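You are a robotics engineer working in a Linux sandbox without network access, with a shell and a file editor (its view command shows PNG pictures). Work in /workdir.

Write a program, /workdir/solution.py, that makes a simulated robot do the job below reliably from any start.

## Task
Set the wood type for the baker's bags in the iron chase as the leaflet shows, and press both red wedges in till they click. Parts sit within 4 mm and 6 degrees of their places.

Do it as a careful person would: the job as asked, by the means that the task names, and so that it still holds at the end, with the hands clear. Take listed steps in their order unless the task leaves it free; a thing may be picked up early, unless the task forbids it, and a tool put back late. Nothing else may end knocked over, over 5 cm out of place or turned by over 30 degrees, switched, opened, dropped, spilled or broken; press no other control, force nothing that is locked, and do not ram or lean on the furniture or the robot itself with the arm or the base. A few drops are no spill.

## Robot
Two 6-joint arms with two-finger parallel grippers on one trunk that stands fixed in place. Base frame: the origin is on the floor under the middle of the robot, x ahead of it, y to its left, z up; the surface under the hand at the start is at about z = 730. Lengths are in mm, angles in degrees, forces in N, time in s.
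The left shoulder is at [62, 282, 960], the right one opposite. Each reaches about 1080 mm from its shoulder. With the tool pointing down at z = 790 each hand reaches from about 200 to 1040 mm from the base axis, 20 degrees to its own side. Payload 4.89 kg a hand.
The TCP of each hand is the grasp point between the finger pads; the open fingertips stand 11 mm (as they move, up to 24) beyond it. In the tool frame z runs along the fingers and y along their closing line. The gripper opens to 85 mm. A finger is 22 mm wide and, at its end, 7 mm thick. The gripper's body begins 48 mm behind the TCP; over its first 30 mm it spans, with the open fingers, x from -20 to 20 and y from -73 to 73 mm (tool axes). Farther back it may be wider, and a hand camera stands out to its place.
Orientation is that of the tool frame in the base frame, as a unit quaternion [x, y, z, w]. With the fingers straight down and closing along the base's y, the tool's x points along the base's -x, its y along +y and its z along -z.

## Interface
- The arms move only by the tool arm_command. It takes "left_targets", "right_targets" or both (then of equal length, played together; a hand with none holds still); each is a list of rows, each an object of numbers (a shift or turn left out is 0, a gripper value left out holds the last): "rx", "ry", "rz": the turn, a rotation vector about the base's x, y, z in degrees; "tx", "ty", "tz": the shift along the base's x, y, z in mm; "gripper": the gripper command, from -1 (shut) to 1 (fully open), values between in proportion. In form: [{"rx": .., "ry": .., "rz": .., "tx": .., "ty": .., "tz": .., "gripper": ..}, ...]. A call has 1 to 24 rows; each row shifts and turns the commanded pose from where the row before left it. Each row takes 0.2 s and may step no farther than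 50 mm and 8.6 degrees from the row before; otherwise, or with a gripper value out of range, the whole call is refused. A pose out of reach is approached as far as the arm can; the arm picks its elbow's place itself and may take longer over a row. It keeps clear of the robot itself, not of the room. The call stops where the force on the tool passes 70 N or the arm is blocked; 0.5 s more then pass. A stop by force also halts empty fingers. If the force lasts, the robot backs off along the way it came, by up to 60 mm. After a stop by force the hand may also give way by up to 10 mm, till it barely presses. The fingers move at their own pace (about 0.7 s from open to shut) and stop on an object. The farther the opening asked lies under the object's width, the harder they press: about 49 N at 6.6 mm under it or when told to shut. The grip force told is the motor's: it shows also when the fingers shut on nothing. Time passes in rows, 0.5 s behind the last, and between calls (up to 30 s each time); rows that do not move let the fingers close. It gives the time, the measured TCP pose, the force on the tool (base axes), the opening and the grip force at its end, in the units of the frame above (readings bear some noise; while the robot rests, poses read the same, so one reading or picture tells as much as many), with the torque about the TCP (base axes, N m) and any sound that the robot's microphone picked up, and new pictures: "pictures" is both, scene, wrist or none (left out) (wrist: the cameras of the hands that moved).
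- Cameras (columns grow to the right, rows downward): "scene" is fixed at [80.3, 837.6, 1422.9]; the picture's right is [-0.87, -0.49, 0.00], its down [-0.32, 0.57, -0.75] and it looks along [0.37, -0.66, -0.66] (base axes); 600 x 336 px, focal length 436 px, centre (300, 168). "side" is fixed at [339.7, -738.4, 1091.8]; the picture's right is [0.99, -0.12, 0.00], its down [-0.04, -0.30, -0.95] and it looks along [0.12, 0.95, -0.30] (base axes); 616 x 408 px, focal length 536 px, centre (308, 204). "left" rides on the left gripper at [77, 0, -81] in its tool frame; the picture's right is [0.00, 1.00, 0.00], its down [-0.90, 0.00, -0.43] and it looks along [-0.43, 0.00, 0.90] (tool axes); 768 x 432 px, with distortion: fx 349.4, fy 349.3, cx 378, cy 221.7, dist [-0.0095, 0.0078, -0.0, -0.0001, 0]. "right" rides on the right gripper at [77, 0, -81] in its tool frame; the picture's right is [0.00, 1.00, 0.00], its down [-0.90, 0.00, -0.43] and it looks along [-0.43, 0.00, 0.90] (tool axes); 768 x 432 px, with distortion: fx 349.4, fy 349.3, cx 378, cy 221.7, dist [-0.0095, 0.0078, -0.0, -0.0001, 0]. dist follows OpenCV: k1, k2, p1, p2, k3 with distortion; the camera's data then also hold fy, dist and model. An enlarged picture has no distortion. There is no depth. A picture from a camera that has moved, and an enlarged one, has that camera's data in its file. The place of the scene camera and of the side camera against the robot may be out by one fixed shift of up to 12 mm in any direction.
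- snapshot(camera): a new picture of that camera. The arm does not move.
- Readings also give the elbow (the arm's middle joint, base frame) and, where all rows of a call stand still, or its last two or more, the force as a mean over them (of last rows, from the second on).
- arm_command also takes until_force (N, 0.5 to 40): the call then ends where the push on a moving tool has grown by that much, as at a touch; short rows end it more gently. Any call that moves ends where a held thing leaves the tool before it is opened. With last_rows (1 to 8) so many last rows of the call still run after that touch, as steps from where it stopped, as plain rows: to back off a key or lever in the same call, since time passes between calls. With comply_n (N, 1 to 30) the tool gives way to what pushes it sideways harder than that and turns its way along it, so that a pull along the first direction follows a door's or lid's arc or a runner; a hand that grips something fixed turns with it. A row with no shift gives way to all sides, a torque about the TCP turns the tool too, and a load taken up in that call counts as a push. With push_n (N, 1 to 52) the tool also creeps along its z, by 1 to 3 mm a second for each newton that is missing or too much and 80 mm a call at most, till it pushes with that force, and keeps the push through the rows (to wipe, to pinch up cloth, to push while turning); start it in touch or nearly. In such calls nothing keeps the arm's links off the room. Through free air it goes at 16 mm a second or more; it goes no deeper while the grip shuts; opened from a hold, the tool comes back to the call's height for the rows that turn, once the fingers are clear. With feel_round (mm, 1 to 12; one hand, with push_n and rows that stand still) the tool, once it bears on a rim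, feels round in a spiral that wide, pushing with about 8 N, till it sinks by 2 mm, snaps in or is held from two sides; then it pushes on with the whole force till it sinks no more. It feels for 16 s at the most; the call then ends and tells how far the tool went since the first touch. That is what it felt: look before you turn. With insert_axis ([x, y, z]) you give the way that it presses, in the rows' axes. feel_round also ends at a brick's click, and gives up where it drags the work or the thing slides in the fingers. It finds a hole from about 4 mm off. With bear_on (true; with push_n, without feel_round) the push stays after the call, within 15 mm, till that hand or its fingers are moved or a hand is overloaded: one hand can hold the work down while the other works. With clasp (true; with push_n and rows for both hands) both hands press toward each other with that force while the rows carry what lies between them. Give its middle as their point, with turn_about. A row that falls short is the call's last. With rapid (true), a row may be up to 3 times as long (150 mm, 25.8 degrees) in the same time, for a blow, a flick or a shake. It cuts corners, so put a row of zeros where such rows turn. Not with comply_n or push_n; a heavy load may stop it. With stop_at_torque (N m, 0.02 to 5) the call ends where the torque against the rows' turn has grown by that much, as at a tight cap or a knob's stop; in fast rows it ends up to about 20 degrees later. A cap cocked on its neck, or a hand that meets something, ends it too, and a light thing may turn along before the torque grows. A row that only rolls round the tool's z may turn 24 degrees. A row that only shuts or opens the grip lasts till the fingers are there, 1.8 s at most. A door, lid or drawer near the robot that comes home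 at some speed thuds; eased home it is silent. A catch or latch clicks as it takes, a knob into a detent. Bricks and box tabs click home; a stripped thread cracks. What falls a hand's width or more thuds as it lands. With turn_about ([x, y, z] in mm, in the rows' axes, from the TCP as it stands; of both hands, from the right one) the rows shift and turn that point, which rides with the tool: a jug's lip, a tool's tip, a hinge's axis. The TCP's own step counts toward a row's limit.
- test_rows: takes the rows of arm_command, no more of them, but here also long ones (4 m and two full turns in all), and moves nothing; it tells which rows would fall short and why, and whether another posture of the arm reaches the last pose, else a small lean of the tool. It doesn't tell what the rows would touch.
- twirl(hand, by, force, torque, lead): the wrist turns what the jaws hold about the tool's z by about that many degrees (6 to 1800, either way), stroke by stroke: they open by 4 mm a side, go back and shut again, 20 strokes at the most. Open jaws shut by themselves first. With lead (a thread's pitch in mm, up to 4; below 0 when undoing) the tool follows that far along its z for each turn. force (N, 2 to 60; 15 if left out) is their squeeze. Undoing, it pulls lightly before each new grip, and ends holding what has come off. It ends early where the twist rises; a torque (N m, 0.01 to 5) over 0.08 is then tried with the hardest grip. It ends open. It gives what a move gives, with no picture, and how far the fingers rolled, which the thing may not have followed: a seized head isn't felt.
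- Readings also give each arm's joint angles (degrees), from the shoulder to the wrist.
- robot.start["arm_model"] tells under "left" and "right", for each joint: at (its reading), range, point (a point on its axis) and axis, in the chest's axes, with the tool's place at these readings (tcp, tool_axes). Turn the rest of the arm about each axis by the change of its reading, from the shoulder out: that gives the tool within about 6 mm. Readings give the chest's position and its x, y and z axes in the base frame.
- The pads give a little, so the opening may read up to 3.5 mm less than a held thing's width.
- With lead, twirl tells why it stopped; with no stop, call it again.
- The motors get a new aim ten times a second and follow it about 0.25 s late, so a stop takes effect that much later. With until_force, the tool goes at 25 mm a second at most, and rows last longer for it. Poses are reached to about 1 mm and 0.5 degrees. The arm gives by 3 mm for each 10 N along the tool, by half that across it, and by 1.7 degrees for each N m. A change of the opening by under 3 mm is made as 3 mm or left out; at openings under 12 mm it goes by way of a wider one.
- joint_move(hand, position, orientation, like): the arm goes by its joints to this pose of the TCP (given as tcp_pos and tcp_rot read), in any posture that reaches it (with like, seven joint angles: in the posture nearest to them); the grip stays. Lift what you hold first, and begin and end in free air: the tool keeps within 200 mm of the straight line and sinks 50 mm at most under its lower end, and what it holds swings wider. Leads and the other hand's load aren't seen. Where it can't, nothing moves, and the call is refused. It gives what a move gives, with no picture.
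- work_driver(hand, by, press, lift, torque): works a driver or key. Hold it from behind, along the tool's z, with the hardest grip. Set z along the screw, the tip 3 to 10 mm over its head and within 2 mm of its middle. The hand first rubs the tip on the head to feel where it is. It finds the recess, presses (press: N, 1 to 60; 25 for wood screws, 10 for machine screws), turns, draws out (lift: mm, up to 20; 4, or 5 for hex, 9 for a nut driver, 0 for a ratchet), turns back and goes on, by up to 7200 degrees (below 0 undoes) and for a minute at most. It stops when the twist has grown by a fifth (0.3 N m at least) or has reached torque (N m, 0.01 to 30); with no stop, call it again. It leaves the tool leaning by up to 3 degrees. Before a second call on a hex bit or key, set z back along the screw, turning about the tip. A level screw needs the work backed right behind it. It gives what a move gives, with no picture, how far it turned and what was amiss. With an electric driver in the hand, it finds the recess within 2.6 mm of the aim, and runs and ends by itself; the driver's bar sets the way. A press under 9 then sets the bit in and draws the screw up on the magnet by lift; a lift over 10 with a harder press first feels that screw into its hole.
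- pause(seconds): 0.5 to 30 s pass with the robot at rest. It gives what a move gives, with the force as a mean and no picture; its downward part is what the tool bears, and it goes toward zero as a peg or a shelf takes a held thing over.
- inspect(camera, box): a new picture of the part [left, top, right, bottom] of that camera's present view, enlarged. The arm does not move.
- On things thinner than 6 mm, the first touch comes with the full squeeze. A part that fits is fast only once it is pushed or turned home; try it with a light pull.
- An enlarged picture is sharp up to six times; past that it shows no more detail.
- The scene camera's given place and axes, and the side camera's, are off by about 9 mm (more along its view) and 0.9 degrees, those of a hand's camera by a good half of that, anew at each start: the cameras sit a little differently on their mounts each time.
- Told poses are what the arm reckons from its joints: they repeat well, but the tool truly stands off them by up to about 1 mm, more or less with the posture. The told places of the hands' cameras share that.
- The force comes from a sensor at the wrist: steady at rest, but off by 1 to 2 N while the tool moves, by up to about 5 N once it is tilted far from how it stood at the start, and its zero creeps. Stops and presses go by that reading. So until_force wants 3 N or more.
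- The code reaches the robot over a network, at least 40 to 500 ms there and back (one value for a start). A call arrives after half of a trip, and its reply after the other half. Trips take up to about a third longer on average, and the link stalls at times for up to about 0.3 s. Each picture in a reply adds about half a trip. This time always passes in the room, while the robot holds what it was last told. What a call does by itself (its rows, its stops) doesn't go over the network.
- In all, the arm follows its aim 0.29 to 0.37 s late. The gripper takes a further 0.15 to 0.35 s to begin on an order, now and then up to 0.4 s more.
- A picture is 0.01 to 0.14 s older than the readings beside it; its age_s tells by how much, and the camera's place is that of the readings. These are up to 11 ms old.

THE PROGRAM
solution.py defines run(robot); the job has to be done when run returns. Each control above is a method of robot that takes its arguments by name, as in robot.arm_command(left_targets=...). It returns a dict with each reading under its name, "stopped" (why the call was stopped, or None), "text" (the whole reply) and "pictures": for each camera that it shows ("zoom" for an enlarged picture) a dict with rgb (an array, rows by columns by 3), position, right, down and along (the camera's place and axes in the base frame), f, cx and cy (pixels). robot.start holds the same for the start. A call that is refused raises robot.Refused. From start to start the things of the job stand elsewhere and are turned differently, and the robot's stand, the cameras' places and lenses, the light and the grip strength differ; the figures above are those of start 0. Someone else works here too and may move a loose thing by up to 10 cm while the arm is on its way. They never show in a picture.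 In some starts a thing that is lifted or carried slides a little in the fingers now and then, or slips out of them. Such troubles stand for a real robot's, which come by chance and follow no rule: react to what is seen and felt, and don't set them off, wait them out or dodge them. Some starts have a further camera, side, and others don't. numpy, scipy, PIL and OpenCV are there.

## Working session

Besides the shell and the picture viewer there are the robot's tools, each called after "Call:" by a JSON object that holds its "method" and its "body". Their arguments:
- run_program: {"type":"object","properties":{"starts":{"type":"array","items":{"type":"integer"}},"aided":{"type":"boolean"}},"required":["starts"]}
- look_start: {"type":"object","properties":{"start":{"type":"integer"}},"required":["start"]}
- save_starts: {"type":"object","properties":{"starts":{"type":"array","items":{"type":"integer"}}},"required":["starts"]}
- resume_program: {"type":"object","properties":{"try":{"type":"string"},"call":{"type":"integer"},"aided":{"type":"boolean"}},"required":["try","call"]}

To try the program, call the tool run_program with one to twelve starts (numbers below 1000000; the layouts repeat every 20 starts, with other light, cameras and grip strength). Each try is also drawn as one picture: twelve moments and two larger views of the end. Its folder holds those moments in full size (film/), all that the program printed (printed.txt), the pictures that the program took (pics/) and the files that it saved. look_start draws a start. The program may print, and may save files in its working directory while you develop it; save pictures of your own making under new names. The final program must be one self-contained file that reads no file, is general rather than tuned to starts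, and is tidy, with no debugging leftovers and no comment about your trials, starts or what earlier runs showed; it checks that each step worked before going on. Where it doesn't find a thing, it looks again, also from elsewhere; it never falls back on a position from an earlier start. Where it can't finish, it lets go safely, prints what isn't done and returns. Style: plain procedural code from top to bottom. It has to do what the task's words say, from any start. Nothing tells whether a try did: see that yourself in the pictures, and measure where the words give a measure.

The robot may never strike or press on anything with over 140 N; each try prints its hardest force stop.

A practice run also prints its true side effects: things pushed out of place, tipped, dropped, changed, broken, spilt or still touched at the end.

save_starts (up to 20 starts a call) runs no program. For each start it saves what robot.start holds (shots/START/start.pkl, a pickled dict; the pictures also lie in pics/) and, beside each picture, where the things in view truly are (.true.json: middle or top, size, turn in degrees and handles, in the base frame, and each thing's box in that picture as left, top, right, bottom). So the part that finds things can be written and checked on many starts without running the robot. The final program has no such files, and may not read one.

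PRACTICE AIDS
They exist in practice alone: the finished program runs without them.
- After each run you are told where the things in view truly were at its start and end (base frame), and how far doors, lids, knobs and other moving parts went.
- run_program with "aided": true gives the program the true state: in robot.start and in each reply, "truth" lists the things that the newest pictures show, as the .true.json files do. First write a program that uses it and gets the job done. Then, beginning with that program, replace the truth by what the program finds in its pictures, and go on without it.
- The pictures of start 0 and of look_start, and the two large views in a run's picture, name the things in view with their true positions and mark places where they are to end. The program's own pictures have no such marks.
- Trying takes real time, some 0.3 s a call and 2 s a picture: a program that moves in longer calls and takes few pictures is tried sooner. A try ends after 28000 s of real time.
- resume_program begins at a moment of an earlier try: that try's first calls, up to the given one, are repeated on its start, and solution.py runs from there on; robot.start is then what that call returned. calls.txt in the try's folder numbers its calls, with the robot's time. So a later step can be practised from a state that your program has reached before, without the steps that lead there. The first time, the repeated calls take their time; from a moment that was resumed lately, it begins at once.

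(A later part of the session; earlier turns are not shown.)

Call:
{"method": "run_program", "body": {"starts": [8,9,10,12,13,14,15,16,17,18,19,21]}}

```text
start 8: the program ran to its end; ended at 1533 s after 580 calls; force stops 0; side effects: none; picture: runs/014_start8/film.png
truly, at the start (base frame, mm): iron chase middle [673.0, 48.0, 742.0], turned 81.0 degrees; letter f block middle [815.0, 96.0, 742.0], turned -37.0 degrees; letter r block middle [753.0, 248.0, 742.0], turned 37.0 degrees; letter e block middle [589.0, -173.0, 742.0], turned 127.0 degrees; letter s block middle [652.0, -264.0, 742.0], turned 126.0 degrees; letter h block middle [562.0, -342.0, 742.0], turned 117.0 degrees; spacer strip middle [501.0, 116.0, 737.0], turned -118.0 degrees; letter b block middle [739.0, 405.0, 742.0], turned -10.0 degrees; letter r block middle [839.0, 167.0, 742.0], turned 107.0 degrees; letter e block middle [549.0, 401.0, 742.0], turned -154.0 degrees; letter a block middle [815.0, -32.0, 742.0], turned 23.0 degrees; letter d block middle [629.0, 365.0, 742.0], turned -138.0 degrees; spacer strip middle [749.0, -252.0, 737.0], turned 64.0 degrees; locking wedge middle [656.0, 212.0, 737.0], turned -85.0 degrees; locking wedge middle [771.0, -140.0, 737.0], turned 147.0 degrees; letter p block middle [590.0, -105.0, 742.0], turned -94.0 degrees
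truly, at the end (base frame, mm): iron chase middle [673.0, 48.0, 742.0], turned 81.0 degrees; letter f block middle [641.0, 111.0, 754.0], turned 81.0 degrees; letter r block middle [637.0, 85.0, 754.0], turned 81.0 degrees; letter e block middle [633.0, 59.0, 754.0], turned 81.0 degrees; letter s block middle [628.0, 33.0, 754.0], turned -99.0 degrees; letter h block middle [624.0, 4.0, 754.0], turned -99.0 degrees; spacer strip middle [660.0, 50.0, 749.0], turned -99.0 degrees; letter b block middle [697.0, 101.0, 754.0], turned 81.0 degrees; letter r block middle [693.0, 74.0, 754.0], turned 81.0 degrees; letter e block middle [689.0, 48.0, 754.0], turned 80.0 degrees; letter a block middle [684.0, 21.0, 754.0], turned 81.0 degrees; letter d block middle [679.0, -7.0, 754.0], turned 81.0 degrees; spacer strip middle [717.0, 41.0, 749.0], turned 81.0 degrees; locking wedge middle [737.0, 73.0, 753.0], turned 81.0 degrees; locking wedge middle [726.0, 4.0, 753.0], turned 81.0 degrees
Trying again: the chase does not seem to be where it was.
Trying again: the part has slid in the fingers.
Trying again: something lies where the part was to go.
Trying again: the part has slid in the fingers.
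Trying again: something lies where the part was to go.
Trying again: the chase does not seem to be where it was.
Trying again: the letter B slipped out of the fingers.
Trying again: the strip does not seem to sit in its place.
FRESH BREAD is set, and both wedges have clicked in.

start 9: the program ran to its end; ended at 1980 s after 764 calls; force stops 0; side effects: none; picture: runs/014_start9/film.png
truly, at the start (base frame, mm): iron chase middle [636.0, -50.0, 742.0], turned -90.0 degrees; letter f block middle [415.0, 327.0, 742.0], turned 98.0 degrees; letter r block middle [404.0, -7.0, 742.0], turned -139.0 degrees; letter e block middle [702.0, -231.0, 742.0], turned 177.0 degrees; letter s block middle [471.0, -47.0, 742.0], turned -10.0 degrees; letter h block middle [506.0, -403.0, 742.0], turned -167.0 degrees; spacer strip middle [618.0, 209.0, 737.0], turned -166.0 degrees; letter b block middle [630.0, 324.0, 742.0], turned 55.0 degrees; letter r block middle [685.0, 88.0, 742.0], turned 98.0 degrees; letter e block middle [779.0, -100.0, 742.0], turned -15.0 degrees; letter a block middle [763.0, -220.0, 742.0], turned 149.0 degrees; letter d block middle [724.0, 312.0, 742.0], turned -122.0 degrees; spacer strip middle [711.0, -347.0, 737.0], turned 140.0 degrees; locking wedge middle [663.0, 139.0, 737.0], turned 27.0 degrees; locking wedge middle [456.0, -236.0, 737.0], turned -126.0 degrees; letter n block middle [618.0, -205.0, 742.0], turned -88.0 degrees
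truly, at the end (base frame, mm): iron chase middle [636.0, -50.0, 742.0], turned -90.0 degrees; letter f block middle [678.0, -107.0, 754.0], turned -90.0 degrees; letter r block middle [678.0, -80.0, 754.0], turned -90.0 degrees; letter e block middle [621.0, -52.0, 754.0], turned -90.0 degrees; letter s block middle [678.0, -27.0, 754.0], turned -90.0 degrees; letter h block middle [678.0, 3.0, 754.0], turned 90.0 degrees; spacer strip middle [649.0, -50.0, 749.0], turned 90.0 degrees; letter b block middle [621.0, -106.0, 754.0], turned -90.0 degrees; letter r block middle [621.0, -79.0, 754.0], turned -90.0 degrees; letter e block middle [678.0, -53.0, 754.0], turned -90.0 degrees; letter a block middle [621.0, -25.0, 754.0], turned -90.0 degrees; letter d block middle [621.0, 4.0, 754.0], turned -90.0 degrees; spacer strip middle [592.0, -49.0, 749.0], turned 90.0 degrees; locking wedge middle [577.0, -85.0, 753.0], turned 90.0 degrees; locking wedge middle [577.0, -15.0, 753.0], turned 89.0 degrees; letter p block middle [540.0, -205.0, 742.0], turned -94.0 degrees
Trying again: the letter F does not seem to sit in its place.
Trying again: the letter F does not seem to sit in its place.
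Trying again: the letter F does not seem to sit in its place.
Trying again: the letter F does not seem to sit in its place.
Trying again: the letter F does not seem to sit in its place.
Trying again: the letter R does not seem to sit in its place.
Trying again: the chase does not seem to be where it was.
Trying again: the part has slid in the fingers.
Trying again: something lies where the part was to go.
Trying again: the part has slid in the fingers.
Trying again: something lies where the part was to go.
Trying again: the chase does not seem to be where it was.
FRESH BREAD is set, and both wedges have clicked in.

start 10: the program ran to its end; ended at 852 s after 306 calls; force stops 0; side effects: none; picture: runs/014_start10/film.png
truly, at the start (base frame, mm): iron chase middle [687.0, -136.0, 742.0], turned -178.0 degrees; letter f block middle [522.0, 155.0, 742.0], turned 121.0 degrees; letter r block middle [375.0, 281.0, 742.0], turned 126.0 degrees; letter e block middle [487.0, -431.0, 742.0], turned 176.0 degrees; letter s block middle [441.0, -202.0, 742.0], turned 12.0 degrees; letter h block middle [395.0, -394.0, 742.0], turned -120.0 degrees; spacer strip middle [693.0, 71.0, 737.0], turned -154.0 degrees; letter b block middle [530.0, 226.0, 742.0], turned 163.0 degrees; letter r block middle [483.0, -93.0, 742.0], turned 30.0 degrees; letter e block middle [426.0, 73.0, 742.0], turned 31.0 degrees; letter a block middle [600.0, -572.0, 742.0], turned 67.0 degrees; letter d block middle [584.0, -6.0, 742.0], turned -30.0 degrees; spacer strip middle [543.0, -419.0, 737.0], turned -76.0 degrees; locking wedge middle [539.0, 56.0, 737.0], turned 128.0 degrees; locking wedge middle [602.0, -345.0, 737.0], turned 81.0 degrees; letter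 n block middle [568.0, -255.0, 742.0], turned -88.0 degrees
truly, at the end (base frame, mm): iron chase middle [687.0, -136.0, 742.0], turned -178.0 degrees; letter f block middle [632.0, -180.0, 754.0], turned -178.0 degrees; letter r block middle [375.0, 281.0, 742.0], turned 126.0 degrees; letter e block middle [487.0, -431.0, 742.0], turned 176.0 degrees; letter s block middle [711.0, -177.0, 754.0], turned -178.0 degrees; letter h block middle [395.0, -394.0, 742.0], turned -120.0 degrees; spacer strip middle [693.0, 71.0, 737.0], turned -154.0 degrees; letter b block middle [530.0, 226.0, 742.0], turned 163.0 degrees; letter r block middle [658.0, -179.0, 754.0], turned -178.0 degrees; letter e block middle [685.0, -178.0, 754.0], turned -178.0 degrees; letter a block middle [600.0, -572.0, 742.0], turned 67.0 degrees; letter d block middle [584.0, -6.0, 742.0], turned -30.0 degrees; spacer strip middle [543.0, -419.0, 737.0], turned -76.0 degrees; locking wedge middle [539.0, 56.0, 737.0], turned 128.0 degrees; locking wedge middle [602.0, -345.0, 737.0], turned 81.0 degrees; letter p block middle [490.0, -255.0, 742.0], turned -94.0 degrees
Trying again: the letter S is no longer where it was.
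Trying again: the way to the letter H is blocked.
Trying again: the way to the letter H is blocked.
Trying again: the way to the letter H is blocked.
Trying again: the way to the letter H is blocked.
Trying again: the way to the letter H is blocked.
Trying again: the way to the letter H is blocked.
Trying again: the way to the letter H is blocked.
Trying again: the way to the letter H is blocked.
Trying again: the way to the letter H is blocked.
Trying again: the way to the letter H is blocked.
Trying again: the way to the letter H is blocked.
Trying again: the way to the letter H is blocked.
Trying again: the way to the letter H is blocked.
Trying again: the way to the letter H is blocked.
Trying again: the way to the letter H is blocked.
Trying again: the way to the letter H is blocked.
Trying again: the way to the letter H is blocked.
Trying again: the way to the letter H is blocked.
Trying again: the way to the letter H is blocked.
Trying again: the way to the letter H is blocked.
Trying again: the way to the letter H is blocked.
Trying again: the way to the letter H is blocked.
Trying again: the way to the letter H is blocked.
Trying again: the way to the letter H is blocked.
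Trying again: the way to the letter H is blocked.
Trying again: the way to the letter H is blocked.
Trying again: the way to the letter H is blocked.
Trying again: the way to the letter H is blocked.
Trying again: the way to the letter H is blocked.
Trying again: the way to the letter H is blocked.
Trying again: the way to the letter H is blocked.
Giving up: the same step keeps going wrong.
Not done: the letter H (part 5) is not set; the strip (part 6) is not set; the letter B (part 7) is not set; the letter R (part 8) is not set; the letter E (part 9) is not set; the letter A (part 10) is not set; the letter D (part 11) is not set; the strip (part 12) is not set; the wedge (part 13) is not set; the wedge (part 14) is not set; wedge 1 has not clicked in; wedge 2 has not clicked in.

start 12: the program ran to its end; ended at 1179 s after 427 calls; force stops 0; side effects: none; picture: runs/014_start12/film.png
truly, at the start (base frame, mm): iron chase middle [729.0, -32.0, 742.0], turned 13.0 degrees; letter f block middle [467.0, 354.0, 742.0], turned 64.0 degrees; letter r block middle [627.0, 207.0, 742.0], turned 56.0 degrees; letter e block middle [498.0, -99.0, 742.0], turned -68.0 degrees; letter s block middle [567.0, -275.0, 742.0], turned 159.0 degrees; letter h block middle [731.0, -354.0, 742.0], turned 130.0 degrees; spacer strip middle [656.0, 135.0, 737.0], turned 10.0 degrees; letter b block middle [644.0, 307.0, 742.0], turned -11.0 degrees; letter r block middle [734.0, 322.0, 742.0], turned -51.0 degrees; letter e block middle [377.0, 157.0, 742.0], turned 154.0 degrees; letter a block middle [390.0, -206.0, 742.0], turned -63.0 degrees; letter d block middle [857.0, 172.0, 742.0], turned 68.0 degrees; spacer strip middle [634.0, -316.0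, 737.0], turned 99.0 degrees; locking wedge middle [457.0, 248.0, 737.0], turned -133.0 degrees; locking wedge middle [819.0, -179.0, 737.0], turned -134.0 degrees; letter p block middle [540.0, -205.0, 742.0], turned -94.0 degrees
truly, at the end (base frame, mm): iron chase middle [729.0, -32.0, 742.0], turned 13.0 degrees; letter f block middle [775.0, 21.0, 754.0], turned 13.0 degrees; letter r block middle [749.0, 16.0, 754.0], turned 13.0 degrees; letter e block middle [723.0, 10.0, 754.0], turned 13.0 degrees; letter s block middle [697.0, 4.0, 754.0], turned -167.0 degrees; letter h block middle [669.0, -2.0, 754.0], turned -167.0 degrees; spacer strip middle [726.0, -19.0, 749.0], turned 13.0 degrees; letter b block middle [787.0, -34.0, 754.0], turned 13.0 degrees; letter r block middle [760.0, -40.0, 754.0], turned 13.0 degrees; letter e block middle [734.0, -46.0, 754.0], turned 13.0 degrees; letter a block middle [708.0, -52.0, 754.0], turned 13.0 degrees; letter d block middle [680.0, -58.0, 754.0], turned 13.0 degrees; spacer strip middle [738.0, -75.0, 749.0], turned 13.0 degrees; locking wedge middle [776.0, -82.0, 753.0], turned -167.0 degrees; locking wedge middle [707.0, -97.0, 753.0], turned -167.0 degrees; letter p block middle [540.0, -205.0, 742.0], turned -94.0 degrees
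Trying again: the part has slid in the fingers.
Trying again: the part has slid in the fingers.
FRESH BREAD is set, and both wedges have clicked in.

start 13: the program ran to its end; ended at 1687 s after 603 calls; force stops 0; side effects: none; picture: runs/014_start13/film.png
truly, at the start (base frame, mm): iron chase middle [581.0, 21.0, 742.0], turned 92.0 degrees; letter f block middle [876.0, 142.0, 742.0], turned 170.0 degrees; letter r block middle [450.0, 136.0, 742.0], turned 140.0 degrees; letter e block middle [555.0, -233.0, 742.0], turned -151.0 degrees; letter s block middle [786.0, -57.0, 742.0], turned -128.0 degrees; letter h block middle [867.0, -50.0, 742.0], turned 92.0 degrees; spacer strip middle [761.0, 360.0, 737.0], turned 68.0 degrees; letter b block middle [792.0, 156.0, 742.0], turned 108.0 degrees; letter r block middle [563.0, 158.0, 742.0], turned -51.0 degrees; letter e block middle [755.0, 91.0, 742.0], turned 160.0 degrees; letter a block middle [795.0, 26.0, 742.0], turned 138.0 degrees; letter d block middle [563.0, 246.0, 742.0], turned -140.0 degrees; spacer strip middle [696.0, -281.0, 737.0], turned 98.0 degrees; locking wedge middle [537.0, 328.0, 737.0], turned -49.0 degrees; locking wedge middle [729.0, -446.0, 737.0], turned 141.0 degrees; letter p block middle [640.0, -105.0, 742.0], turned -94.0 degrees
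truly, at the end (base frame, mm): iron chase middle [581.0, 21.0, 742.0], turned 92.0 degrees; letter f block middle [537.0, 76.0, 754.0], turned 92.0 degrees; letter r block middle [538.0, 50.0, 754.0], turned 92.0 degrees; letter e block middle [539.0, 23.0, 754.0], turned 92.0 degrees; letter s block middle [540.0, -3.0, 754.0], turned 92.0 degrees; letter h block middle [541.0, -32.0, 754.0], turned 92.0 degrees; spacer strip middle [624.0, 21.0, 749.0], turned -88.0 degrees; letter b block middle [594.0, 77.0, 754.0], turned 92.0 degrees; letter r block middle [595.0, 50.0, 754.0], turned 92.0 degrees; letter e block middle [596.0, 23.0, 754.0], turned 92.0 degrees; letter a block middle [597.0, -4.0, 754.0], turned 92.0 degrees; letter d block middle [598.0, -32.0, 754.0], turned 92.0 degrees; spacer strip middle [567.0, 21.0, 749.0], turned -88.0 degrees; locking wedge middle [638.0, 58.0, 753.0], turned 92.0 degrees; locking wedge middle [641.0, -12.0, 753.0], turned -88.0 degrees
Trying again: the letter H does not seem to sit in its place.
Trying again: the part has slid in the fingers.
Trying again: the part has slid in the fingers.
Trying again: the way is blocked.
Trying again: the way is blocked.
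Trying again: the way is blocked.
Trying again: the way is blocked.
Trying again: the way is blocked.
Trying again: the way is blocked.
Trying again: the way is blocked.
Trying again: the way is blocked.
Trying again: the way is blocked.
Trying again: the way is blocked.
Trying again: something lies where the part was to go.
Trying again: the part has slid in the fingers.
Trying again: something lies where the part was to go.
Trying again: the strip does not seem to sit in its place.
Trying again: the part has slid in the fingers.
Trying again: something lies where the part was to go.
Trying again: the chase does not seem to be where it was.
FRESH BREAD is set, and both wedges have clicked in.

start 14: the program ran to its end; ended at 849 s after 299 calls; force stops 0; side effects: none; picture: runs/014_start14/film.png
truly, at the start (base frame, mm): iron chase middle [466.0, 0.0, 742.0], turned -95.0 degrees; letter f block middle [465.0, 182.0, 742.0], turned 52.0 degrees; letter r block middle [396.0, 342.0, 742.0], turned -19.0 degrees; letter e block middle [663.0, 25.0, 742.0], turned -8.0 degrees; letter s block middle [410.0, -371.0, 742.0], turned 62.0 degrees; letter h block middle [688.0, -256.0, 742.0], turned -39.0 degrees; spacer strip middle [538.0, 344.0, 737.0], turned 104.0 degrees; letter b block middle [616.0, 111.0, 742.0], turned -155.0 degrees; letter r block middle [723.0, 69.0, 742.0], turned -126.0 degrees; letter e block middle [590.0, -96.0, 742.0], turned -4.0 degrees; letter a block middle [394.0, -228.0, 742.0], turned 19.0 degrees; letter d block middle [387.0, 154.0, 742.0], turned 21.0 degrees; spacer strip middle [588.0, -510.0, 737.0], turned -85.0 degrees; locking wedge middle [673.0, 216.0, 737.0], turned -8.0 degrees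; locking wedge middle [633.0, -222.0, 737.0], turned 104.0 degrees; letter n block middle [568.0, -205.0, 742.0], turned -88.0 degrees
truly, at the end (base frame, mm): iron chase middle [466.0, 0.0, 742.0], turned -95.0 degrees; letter f block middle [502.0, -60.0, 754.0], turned -95.0 degrees; letter r block middle [396.0, 342.0, 742.0], turned -19.0 degrees; letter e block middle [663.0, 25.0, 742.0], turned -8.0 degrees; letter s block middle [410.0, -371.0, 742.0], turned 62.0 degrees; letter h block middle [688.0, -256.0, 742.0], turned -39.0 degrees; spacer strip middle [538.0, 344.0, 737.0], turned 104.0 degrees; letter b block middle [616.0, 111.0, 742.0], turned -155.0 degrees; letter r block middle [505.0, -34.0, 754.0], turned -95.0 degrees; letter e block middle [507.0, -7.0, 754.0], turned -95.0 degrees; letter a block middle [394.0, -228.0, 742.0], turned 19.0 degrees; letter d block middle [387.0, 154.0, 742.0], turned 21.0 degrees; spacer strip middle [588.0, -510.0, 737.0], turned -85.0 degrees; locking wedge middle [673.0, 216.0, 737.0], turned -8.0 degrees; locking wedge middle [633.0, -222.0, 737.0], turned 104.0 degrees; letter p block middle [490.0, -205.0, 742.0], turned -94.0 degrees
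Trying again: the way to the letter S is blocked.
Trying again: the way to the letter S is blocked.
Trying again: the way to the letter S is blocked.
Trying again: the way to the letter S is blocked.
Trying again: the way to the letter S is blocked.
Trying again: the way to the letter S is blocked.
Trying again: the way to the letter S is blocked.
Trying again: the way to the letter S is blocked.
Trying again: the way to the letter S is blocked.
Trying again: the way to the letter S is blocked.
Trying again: the way to the letter S is blocked.
Trying again: the way to the letter S is blocked.
Trying again: the way to the letter S is blocked.
Trying again: the way to the letter S is blocked.
Trying again: the way to the letter S is blocked.
Trying again: the way to the letter S is blocked.
Trying again: the way to the letter S is blocked.
Trying again: the way to the letter S is blocked.
Trying again: the way to the letter S is blocked.
Trying again: the way to the letter S is blocked.
Trying again: the way to the letter S is blocked.
Trying again: the way to the letter S is blocked.
Trying again: the way to the letter S is blocked.
Trying again: the way to the letter S is blocked.
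Trying again: the way to the letter S is blocked.
Trying again: the way to the letter S is blocked.
Trying again: the way to the letter S is blocked.
Trying again: the way to the letter S is blocked.
Trying again: the way to the letter S is blocked.
Trying again: the way to the letter S is blocked.
Trying again: the way to the letter S is blocked.
Giving up: the same step keeps going wrong.
Not done: the letter S (part 4) is not set; the letter H (part 5) is not set; the strip (part 6) is not set; the letter B (part 7) is not set; the letter R (part 8) is not set; the letter E (part 9) is not set; the letter A (part 10) is not set; the letter D (part 11) is not set; the strip (part 12) is not set; the wedge (part 13) is not set; the wedge (part 14) is not set; wedge 1 has not clicked in; wedge 2 has not clicked in.

start 15: the program ran to its end; ended at 1106 s after 442 calls; force stops 0; side effects: none; picture: runs/014_start15/film.png
truly, at the start (base frame, mm): iron chase middle [676.0, -11.0, 742.0], turned -178.0 degrees; letter f block middle [691.0, 246.0, 742.0], turned 45.0 degrees; letter r block middle [617.0, 231.0, 742.0], turned 22.0 degrees; letter e block middle [523.0, -2.0, 742.0], turned -13.0 degrees; letter s block middle [525.0, -457.0, 742.0], turned -64.0 degrees; letter h block middle [344.0, -206.0, 742.0], turned -52.0 degrees; spacer strip middle [426.0, 120.0, 737.0], turned 148.0 degrees; letter b block middle [542.0, 121.0, 742.0], turned -100.0 degrees; letter r block middle [552.0, 402.0, 742.0], turned -54.0 degrees; letter e block middle [409.0, 321.0, 742.0], turned 136.0 degrees; letter a block middle [544.0, -299.0, 742.0], turned 75.0 degrees; letter d block middle [718.0, 154.0, 742.0], turned -48.0 degrees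; spacer strip middle [733.0, -227.0, 737.0], turned 80.0 degrees; locking wedge middle [516.0, 208.0, 737.0], turned -30.0 degrees; locking wedge middle [517.0, -124.0, 737.0], turned 73.0 degrees; letter n block middle [568.0, -205.0, 742.0], turned -88.0 degrees
truly, at the end (base frame, mm): iron chase middle [676.0, -11.0, 742.0], turned -178.0 degrees; letter f block middle [620.0, -54.0, 754.0], turned -178.0 degrees; letter r block middle [647.0, 3.0, 754.0], turned -178.0 degrees; letter e block middle [673.0, -53.0, 754.0], turned -178.0 degrees; letter s block middle [700.0, -52.0, 754.0], turned -178.0 degrees; letter h block middle [729.0, -51.0, 754.0], turned -178.0 degrees; spacer strip middle [675.0, -24.0, 749.0], turned -178.0 degrees; letter b block middle [619.0, 2.0, 754.0], turned -178.0 degrees; letter r block middle [647.0, -54.0, 754.0], turned -178.0 degrees; letter e block middle [673.0, 4.0, 754.0], turned -178.0 degrees; letter a block middle [700.0, 5.0, 754.0], turned -178.0 degrees; letter d block middle [728.0, 6.0, 754.0], turned -178.0 degrees; spacer strip middle [675.0, 33.0, 749.0], turned 2.0 degrees; locking wedge middle [709.0, 49.0, 753.0], turned 2.0 degrees; locking wedge middle [639.0, 47.0, 753.0], turned 2.0 degrees; letter p block middle [490.0, -205.0, 742.0], turned -94.0 degrees
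Trying again: the letter R is no longer where it was.
Trying again: the letter D slipped out of the fingers.
FRESH BREAD is set, and both wedges have clicked in.

start 16: the program ran to its end; ended at 998 s after 402 calls; force stops 0; side effects: none; picture: runs/014_start16/film.png
truly, at the start (base frame, mm): iron chase middle [598.0, -32.0, 742.0], turned -179.0 degrees; letter f block middle [673.0, 202.0, 742.0], turned 162.0 degrees; letter r block middle [779.0, 219.0, 742.0], turned 111.0 degrees; letter e block middle [743.0, -26.0, 742.0], turned -158.0 degrees; letter s block middle [781.0, -114.0, 742.0], turned -64.0 degrees; letter h block middle [495.0, -295.0, 742.0], turned -152.0 degrees; spacer strip middle [816.0, 319.0, 737.0], turned -146.0 degrees; letter b block middle [692.0, 409.0, 742.0], turned 121.0 degrees; letter r block middle [794.0, 25.0, 742.0], turned 178.0 degrees; letter e block middle [699.0, 124.0, 742.0], turned -89.0 degrees; letter a block middle [616.0, -254.0, 742.0], turned 85.0 degrees; letter d block middle [484.0, 158.0, 742.0], turned -59.0 degrees; spacer strip middle [840.0, -311.0, 737.0], turned -116.0 degrees; locking wedge middle [846.0, 170.0, 737.0], turned -162.0 degrees; locking wedge middle [677.0, -265.0, 737.0], turned 74.0 degrees; letter p block middle [640.0, -155.0, 742.0], turned -94.0 degrees
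truly, at the end (base frame, mm): iron chase middle [598.0, -32.0, 742.0], turned -179.0 degrees; letter f block middle [542.0, -75.0, 754.0], turned -179.0 degrees; letter r block middle [569.0, -18.0, 754.0], turned -179.0 degrees; letter e block middle [595.0, -74.0, 754.0], turned -179.0 degrees; letter s block middle [622.0, -73.0, 754.0], turned -179.0 degrees; letter h block middle [651.0, -73.0, 754.0], turned 1.0 degrees; spacer strip middle [599.0, -46.0, 749.0], turned 1.0 degrees; letter b block middle [542.0, -18.0, 754.0], turned -179.0 degrees; letter r block middle [569.0, -75.0, 754.0], turned -179.0 degrees; letter e block middle [596.0, -17.0, 754.0], turned -179.0 degrees; letter a block middle [623.0, -17.0, 754.0], turned -179.0 degrees; letter d block middle [651.0, -16.0, 754.0], turned -179.0 degrees; spacer strip middle [597.0, 12.0, 749.0], turned -179.0 degrees; locking wedge middle [632.0, 28.0, 753.0], turned 1.0 degrees; locking wedge middle [562.0, 26.0, 753.0], turned 2.0 degrees
Trying again: the letter E is no longer where it was.
FRESH BREAD is set, and both wedges have clicked in.

start 17: the program ran to its end; ended at 954 s after 408 calls; force stops 0; side effects: none; picture: runs/014_start17/film.png
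truly, at the start (base frame, mm): iron chase middle [655.0, -66.0, 742.0], turned 5.0 degrees; letter f block middle [549.0, 331.0, 742.0], turned -114.0 degrees; letter r block middle [635.0, 162.0, 742.0], turned 172.0 degrees; letter e block middle [536.0, -287.0, 742.0], turned -42.0 degrees; letter s block middle [414.0, -261.0, 742.0], turned -123.0 degrees; letter h block middle [323.0, -363.0, 742.0], turned 40.0 degrees; spacer strip middle [677.0, 324.0, 737.0], turned 141.0 degrees; letter b block middle [690.0, 70.0, 742.0], turned 166.0 degrees; letter r block middle [547.0, 74.0, 742.0], turned 130.0 degrees; letter e block middle [500.0, -114.0, 742.0], turned 23.0 degrees; letter a block middle [636.0, -219.0, 742.0], turned -63.0 degrees; letter d block middle [461.0, 308.0, 742.0], turned -13.0 degrees; spacer strip middle [515.0, -539.0, 737.0], turned 114.0 degrees; locking wedge middle [397.0, 37.0, 737.0], turned -50.0 degrees; locking wedge middle [669.0, -492.0, 737.0], turned 32.0 degrees; leaflet middle [871.0, 37.0, 863.0], turned -89.0 degrees
truly, at the end (base frame, mm): iron chase middle [655.0, -66.0, 742.0], turned 5.0 degrees; letter f block middle [708.0, -19.0, 754.0], turned 5.0 degrees; letter r block middle [685.0, -78.0, 754.0], turned 5.0 degrees; letter e block middle [659.0, -80.0, 754.0], turned 5.0 degrees; letter s block middle [628.0, -26.0, 754.0], turned -175.0 degrees; letter h block middle [600.0, -29.0, 754.0], turned 5.0 degrees; spacer strip middle [655.0, -52.0, 749.0], turned 5.0 degrees; letter b block middle [712.0, -75.0, 754.0], turned 5.0 degrees; letter r block middle [681.0, -21.0, 754.0], turned 5.0 degrees; letter e block middle [655.0, -24.0, 754.0], turned 5.0 degrees; letter a block middle [632.0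, -83.0, 754.0], turned 5.0 degrees; letter d block middle [604.0, -85.0, 754.0], turned 5.0 degrees; spacer strip middle [659.0, -110.0, 749.0], turned -175.0 degrees; locking wedge middle [695.0, -121.0, 753.0], turned -175.0 degrees; locking wedge middle [626.0, -128.0, 753.0], turned -174.0 degrees; letter p block middle [490.0, -205.0, 742.0], turned -94.0 degrees
Trying again: the letter E is no longer where it was.
FRESH BREAD is set, and both wedges have clicked in.

start 18: the program ran to its end; ended at 1592 s after 545 calls; force stops 0; side effects: none; picture: runs/014_start18/film.png
truly, at the start (base frame, mm): iron chase middle [551.0, 9.0, 742.0], turned 178.0 degrees; letter f block middle [378.0, 93.0, 742.0], turned 37.0 degrees; letter r block middle [781.0, 122.0, 742.0], turned -157.0 degrees; letter e block middle [431.0, -246.0, 742.0], turned -49.0 degrees; letter s block middle [558.0, -265.0, 742.0], turned 120.0 degrees; letter h block middle [683.0, -199.0, 742.0], turned 130.0 degrees; spacer strip middle [625.0, 284.0, 737.0], turned -178.0 degrees; letter b block middle [699.0, 418.0, 742.0], turned -25.0 degrees; letter r block middle [741.0, -73.0, 742.0], turned 32.0 degrees; letter e block middle [718.0, 113.0, 742.0], turned -22.0 degrees; letter a block middle [613.0, -410.0, 742.0], turned -123.0 degrees; letter d block middle [570.0, 194.0, 742.0], turned -158.0 degrees; spacer strip middle [696.0, -303.0, 737.0], turned 23.0 degrees; locking wedge middle [408.0, 358.0, 737.0], turned 135.0 degrees; locking wedge middle [762.0, -154.0, 737.0], turned -43.0 degrees; letter p block middle [540.0, -155.0, 742.0], turned -94.0 degrees
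truly, at the end (base frame, mm): iron chase middle [551.0, 9.0, 742.0], turned 178.0 degrees; letter f block middle [493.0, -31.0, 754.0], turned 178.0 degrees; letter r block middle [523.0, 25.0, 754.0], turned 178.0 degrees; letter e block middle [550.0, 24.0, 754.0], turned 178.0 degrees; letter s block middle [572.0, -34.0, 754.0], turned -2.0 degrees; letter h block middle [601.0, -35.0, 754.0], turned -2.0 degrees; spacer strip middle [550.0, -5.0, 749.0], turned 178.0 degrees; letter b block middle [496.0, 26.0, 754.0], turned 178.0 degrees; letter r block middle [519.0, -32.0, 754.0], turned 178.0 degrees; letter e block middle [546.0, -33.0, 754.0], turned 178.0 degrees; letter a block middle [577.0, 23.0, 754.0], turned 178.0 degrees; letter d block middle [605.0, 22.0, 754.0], turned 178.0 degrees; spacer strip middle [553.0, 52.0, 749.0], turned -2.0 degrees; locking wedge middle [408.0, 358.0, 737.0], turned 135.0 degrees; locking wedge middle [519.0, 69.0, 753.0], turned -3.0 degrees; letter p block middle [540.0, -155.0, 742.0], turned -94.0 degrees
Trying again: the letter R is no longer where it was.
Trying again: the way to the wedge is blocked.
Trying again: the way to the wedge is blocked.
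Trying again: the way to the wedge is blocked.
Trying again: the way to the wedge is blocked.
Trying again: the way to the wedge is blocked.
Trying again: the way to the wedge is blocked.
Trying again: the way to the wedge is blocked.
Trying again: the way to the wedge is blocked.
Trying again: the way to the wedge is blocked.
Trying again: the way to the wedge is blocked.
Trying again: the way to the wedge is blocked.
Trying again: the way to the wedge is blocked.
Trying again: the way to the wedge is blocked.
Trying again: the way to the wedge is blocked.
Trying again: the way to the wedge is blocked.
Trying again: the way to the wedge is blocked.
Trying again: the way to the wedge is blocked.
Trying again: the way to the wedge is blocked.
Trying again: the way to the wedge is blocked.
Trying again: the way to the wedge is blocked.
Trying again: the way to the wedge is blocked.
Trying again: the way to the wedge is blocked.
Trying again: the way to the wedge is blocked.
Trying again: the way to the wedge is blocked.
Trying again: the way to the wedge is blocked.
Trying again: the way to the wedge is blocked.
Trying again: the way to the wedge is blocked.
Trying again: the way to the wedge is blocked.
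Trying again: the way to the wedge is blocked.
Trying again: the way to the wedge is blocked.
Trying again: the way to the wedge is blocked.
Giving up: the same step keeps going wrong.
Not done: the wedge (part 14) is not set; wedge 2 has not clicked in.

start 19: the program ran to its end; ended at 1035 s after 385 calls; force stops 0; side effects: none; picture: runs/014_start19/film.png
truly, at the start (base frame, mm): iron chase middle [645.0, -128.0, 742.0], turned -3.0 degrees; letter f block middle [411.0, -146.0, 742.0], turned -104.0 degrees; letter r block middle [498.0, 8.0, 742.0], turned -65.0 degrees; letter e block middle [711.0, -381.0, 742.0], turned -22.0 degrees; letter s block middle [655.0, -411.0, 742.0], turned 25.0 degrees; letter h block middle [578.0, 58.0, 742.0], turned -11.0 degrees; spacer strip middle [652.0, 70.0, 737.0], turned -105.0 degrees; letter b block middle [453.0, 70.0, 742.0], turned -172.0 degrees; letter r block middle [501.0, 231.0, 742.0], turned -112.0 degrees; letter e block middle [425.0, 165.0, 742.0], turned 177.0 degrees; letter a block middle [648.0, -312.0, 742.0], turned -119.0 degrees; letter d block middle [610.0, 238.0, 742.0], turned -13.0 degrees; spacer strip middle [330.0, -246.0, 737.0], turned 54.0 degrees; locking wedge middle [732.0, 180.0, 737.0], turned -26.0 degrees; locking wedge middle [572.0, -497.0, 737.0], turned -154.0 degrees; letter p block middle [490.0, -255.0, 742.0], turned -94.0 degrees
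truly, at the end (base frame, mm): iron chase middle [645.0, -128.0, 742.0], turned -3.0 degrees; letter f block middle [703.0, -89.0, 754.0], turned -3.0 degrees; letter r block middle [677.0, -87.0, 754.0], turned -3.0 degrees; letter e block middle [646.0, -143.0, 754.0], turned -3.0 degrees; letter s block middle [623.0, -85.0, 754.0], turned -3.0 degrees; letter h block middle [594.0, -83.0, 754.0], turned -3.0 degrees; spacer strip middle [646.0, -114.0, 749.0], turned -3.0 degrees; letter b block middle [700.0, -145.0, 754.0], turned -3.0 degrees; letter r block middle [673.0, -144.0, 754.0], turned -3.0 degrees; letter e block middle [650.0, -86.0, 754.0], turned -3.0 degrees; letter a block middle [619.0, -141.0, 754.0], turned -3.0 degrees; letter d block middle [591.0, -140.0, 754.0], turned -3.0 degrees; spacer strip middle [642.0, -172.0, 749.0], turned 177.0 degrees; locking wedge middle [677.0, -188.0, 753.0], turned -3.0 degrees; locking wedge middle [607.0, -185.0, 753.0], turned 177.0 degrees; letter p block middle [490.0, -255.0, 742.0], turned -94.0 degrees
FRESH BREAD is set, and both wedges have clicked in.

start 21: the program ran to its end; ended at 1226 s after 423 calls; force stops 0; side effects: none; picture: runs/014_start21/film.png
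truly, at the start (base frame, mm): iron chase middle [680.0, 50.0, 742.0], turned -94.0 degrees; letter f block middle [869.0, 230.0, 742.0], turned -97.0 degrees; letter r block middle [490.0, 441.0, 742.0], turned -100.0 degrees; letter e block middle [512.0, -287.0, 742.0], turned 71.0 degrees; letter s block middle [640.0, -198.0, 742.0], turned -78.0 degrees; letter h block middle [441.0, -129.0, 742.0], turned 21.0 degrees; spacer strip middle [693.0, 263.0, 737.0], turned -16.0 degrees; letter b block middle [481.0, 67.0, 742.0], turned -123.0 degrees; letter r block middle [839.0, 99.0, 742.0], turned 176.0 degrees; letter e block middle [846.0, 175.0, 742.0], turned -25.0 degrees; letter a block middle [802.0, -198.0, 742.0], turned 174.0 degrees; letter d block middle [557.0, 258.0, 742.0], turned 175.0 degrees; spacer strip middle [770.0, -108.0, 737.0], turned -152.0 degrees; locking wedge middle [794.0, 424.0, 737.0], turned -108.0 degrees; locking wedge middle [710.0, -274.0, 737.0], turned 23.0 degrees; letter n block middle [668.0, -105.0, 742.0], turned -88.0 degrees
truly, at the end (base frame, mm): iron chase middle [680.0, 50.0, 742.0], turned -94.0 degrees; letter f block middle [719.0, -9.0, 754.0], turned -94.0 degrees; letter r block middle [664.0, 23.0, 754.0], turned -94.0 degrees; letter e block middle [722.0, 44.0, 754.0], turned -94.0 degrees; letter s block middle [724.0, 70.0, 754.0], turned -94.0 degrees; letter h block middle [726.0, 100.0, 754.0], turned -94.0 degrees; spacer strip middle [637.0, 53.0, 749.0], turned -93.0 degrees; letter b block middle [662.0, -4.0, 754.0], turned -94.0 degrees; letter r block middle [720.0, 17.0, 754.0], turned -94.0 degrees; letter e block middle [665.0, 49.0, 754.0], turned -94.0 degrees; letter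 a block middle [667.0, 76.0, 754.0], turned -94.0 degrees; letter d block middle [669.0, 105.0, 754.0], turned -94.0 degrees; spacer strip middle [694.0, 49.0, 749.0], turned -94.0 degrees; locking wedge middle [624.0, 89.0, 753.0], turned -93.0 degrees; locking wedge middle [619.0, 19.0, 753.0], turned -93.0 degrees
Trying again: the letter H is no longer where it was.
Trying again: the letter D slipped out of the fingers.
FRESH BREAD is set, and both wedges have clicked in.
```

```bash
cd /workdir; ls; ls runs | tail -30; wc -l dev/src/*; cat dev/src/40_move.py
```

```text
dev
out
pics
runs
shots
solution.py
start0
003_start0
004_start0
005_start0
006_start0
007_start0
008_start0
008_start11
009_start0
010_start0
011_start0
012_start1
012_start11
012_start2
012_start3
013_start4
013_start5
013_start6
013_start7
014_start10
014_start12
014_start13
014_start14
014_start15
014_start16
014_start17
014_start18
014_start19
014_start21
014_start8
014_start9
    9 dev/src/05_dev.py
  222 dev/src/10_model.py
  232 dev/src/20_see.py
  213 dev/src/30_find.py
  190 dev/src/40_move.py
  191 dev/src/50_survey.py
  281 dev/src/60_handle.py
  291 dev/src/70_set.py
   93 dev/src/80_recover.py
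   87 dev/src/90_run.py
 1809 total

# ---------------------------------------------------------------- the arms

HANDS = ('left', 'right')
SIDE = dict(left=1, right=-1)
DOWN = pose(axes='y', angles=180)
HAND_OUTLINE = np.vstack([box((-20, 20), (-65, 65), (-48, -78)), box((70, 100), (-22, 22), (-72, -100)),
                          box((-42, 42), (-42, 42), (-115, -170))])


class GiveUp(Exception):
    """The job can't be finished."""


class Mishap(Exception):
    """A step went wrong; the part has to be looked for and taken anew."""


def expect(condition, trouble):
    if not condition:
        raise Mishap(trouble)


def tool_pose(job, hand):
    T = pose(job['reading'][hand + '_tcp_pos'])
    T[:3, :3] = Rotation.from_quat(job['reading'][hand + '_tcp_rot']).as_matrix()
    return T


def opening(job, hand):
    return job['reading'][hand + '_opening']


def pointing(position, yaw, pitch=0):
    """The tool's pose; a positive pitch raises the camera's side."""
    return pose(position, 'ZY', (yaw, pitch)) @ DOWN


def raised(T, height):
    return pose((0, 0, height)) @ T


def at_height(T, z):
    return raised(T, z - T[2, 3])


def shoulder(job, hand):
    return np.add(job['reading']['chest position'], job['robot'].start['arm_model'][hand]['point'][0])


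def arm_heading(job, hand, T):
    """The heading of the arm's plane when the tool is at T."""
    out = (apply(T, (0, 0, -242)) - shoulder(job, hand))[:2]
    return heading(out) + SIDE[hand] * np.degrees(np.arcsin(133 / max(norm(out), 134)))


def tool_angles(job, hand, T):
    """Yaw, pitch and roll of the tool, the yaw as the wrist gets there without passing its stop."""
    yaw, pitch, roll = Rotation.from_matrix((T @ DOWN)[:3, :3]).as_euler('ZYX', degrees=True)
    middle = arm_heading(job, hand, T)
    return np.array([middle + wrap(yaw - middle), pitch, roll])


def wrist_joints(job, hand, T):
    """The middles of the two wrist joints behind the tool."""
    plane = pose(axes='z', angles=arm_heading(job, hand, T))
    second = apply(T, (0, 0, -242))
    return second - 100 * unit(np.cross(T[:3, 2], plane[:3, 1])) - 133 * -SIDE[hand] * plane[:3, 1], second


def reaches(job, hand, T):
    first, second = wrist_joints(job, hand, T)
    return (280 < norm(first - shoulder(job, hand)) < 803 and norm((second - shoulder(job, hand))[:2]) > 220
            and abs(tool_angles(job, hand, T)[0] - arm_heading(job, hand, T)) < 166)


def command(job, hand, rows, **options):
    """Plays rows and tells whether all of them ran; notices clicks, and a part that leaves the fingers."""
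    rows = [{key: float(value) for key, value in row.items()} for row in rows]
    job['reading'] = reading = job['robot'].arm_command(**{hand + '_targets': rows}, **options)
    job['clicked'] |= any(sound in str(reading.get('heard')) for sound in ('snap', 'click'))
    if reading.get('heard'): trace('HEARD', reading['heard'])
    held = job['held']
    if held and (opening(job, held['hand']) < held['width'] - 4 or 'left the tool' in str(reading['stopped'])):
        hand, job['held'] = held['hand'], None
        job['aim'][hand] = tool_pose(job, hand)
        job['stray'] = middle_of(held['kind'], job['aim'][hand] @ inv(held['grip']))[:2]
        trace('LOST', held['kind'], job['aim'][hand][:3, 3], 'in chase', apply(inv(job['chase']), job['aim'][hand][:3, 3]), 'after', reading['t'] - held['t'], opening(job, hand), reading['stopped'])
        set_opening(job, hand, held['width'] + 6)
        raise Mishap(f"the {name(held['kind'])} slipped out of the fingers")
    return not reading['stopped']


def move(job, hand, target, step=45, grip=None, rest=0, picture=False, force=None):
    """Moves the tool in a straight line; tells whether it arrived without a stop.

    `grip` is an opening in mm, `rest` a number of still rows at the end, `force` ends the move at a touch.
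    """
    start = job['aim'][hand]
    ends = np.array([np.r_[T[:3, 3], tool_angles(job, hand, T)] for T in (start, target)])
    change = ends[1] - ends[0]
    count = int(max(1, np.ceil(norm(change[:3]) / step), np.ceil(abs(change[3:]).sum() / min(8.3, step))))
    path = [pose(p[:3], 'ZYX', p[3:]) @ DOWN for p in np.linspace(ends[0], ends[1], count + 1)]
    rows = [dict(zip(('tx', 'ty', 'tz', 'rx', 'ry', 'rz'), np.r_[b[:3, 3] - a[:3, 3], difference(b @ inv(a))[3:]]))
            for a, b in zip(path, path[1:])] + [dict(tx=0)] * rest
    if grip is not None:
        rows[0]['gripper'] = min(grip / 42.5 - 1, 1)
    for first in range(0, len(rows), 24):
        options = dict(until_force=force) if force else {}
        if picture and first + 24 >= len(rows):
            options['pictures'] = 'wrist'
        if not command(job, hand, rows[first:first + 24], **options):
            job['aim'][hand] = tool_pose(job, hand)
            return False
    lag = difference(inv(target) @ tool_pose(job, hand))
    near = norm(lag[:3]) < 3 and norm(lag[3:]) < 2.5
    job['aim'][hand] = target @ offset(lag * (0.25 if near else 1))
    return near


def shift(job, hand, by, **options):
    return move(job, hand, pose(by) @ job['aim'][hand], **options)


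def feel(job, hand, by, force=4, step=1.0):
    """Moves slowly until the tool touches something; tells whether it did."""
    return not shift(job, hand, by, step=step, force=force)


def set_opening(job, hand, width):
    command(job, hand, [dict(gripper=min(width / 42.5 - 1, 1))])


def cruise(job):
    """The height of the TCP between places; it is greater while a fallen part may stand on top of others."""
    return job['table'] + (96 if job['stray'] is None else 146)


def rise(job, hand, extra=0):
    if job['aim'][hand][2, 3] < cruise(job) + extra - 3:
        return move(job, hand, at_height(job['aim'][hand], cruise(job) + extra), step=22)
    return True


def park(job, hand):
    target = pointing(shoulder(job, hand) + (330, 50 * SIDE[hand], 0), 0)
    target[2, 3] = job['table'] + 260
    if norm(job['aim'][hand][:3, 3] - target[:3, 3]) > 10:
        rise(job, hand, 54)
        move(job, hand, target)


def travel(job, hand, target, **options):
    """Clears the other hand away, lifts this one over the things and takes it to the target.

    A hand that leans far is righted first, and leans again only when it is there.
    """
    park(job, HANDS[hand == 'left'])
    if not rise(job, hand):
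        return False
    for T in (job['aim'][hand], target):
        yaw, pitch, _ = tool_angles(job, hand, T)
        if abs(pitch) > 25 and not move(job, hand, pointing(T[:3, 3], yaw)):
            return False
    return move(job, hand, target, **options)


def last_view(job, hand):
    """The hand camera's picture of the last move, or a new one."""
    if hand not in (job['reading'].get('pictures') or {}):
        command(job, hand, [dict(tx=0)] * 2, pictures='wrist')
    picture = job['reading']['pictures'][hand]
    view = make_view(picture, job['mount'][hand], job['gains'][hand], tool_pose(job, hand), opening(job, hand))
    return dict(view, hand=hand)


def look_from(job, hand, target, **options):
    travel(job, hand, target, rest=2, picture=True, **options)
    return last_view(job, hand)


def viewpoint(job, hand, point, yaw, distance, pitches=(10, 0, 22, -12)):
    """A pose within reach from which the camera sees the point, as near the middle of its picture as can be."""
    home = unit((shoulder(job, hand) - point) * (1, 1, 0))
    for retreat, pitch in itertools.product(range(0, 200, 20), pitches):
        T = pointing((0, 0, 0), yaw, pitch)
        T[:3, 3] = point + home * retreat - apply(T, np.array([77, 0, -81]) + distance * np.array([-0.43, 0, 0.9]))
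        if reaches(job, hand, T) and T[2, 3] > cruise(job) - 15:
            return T
    return None
```

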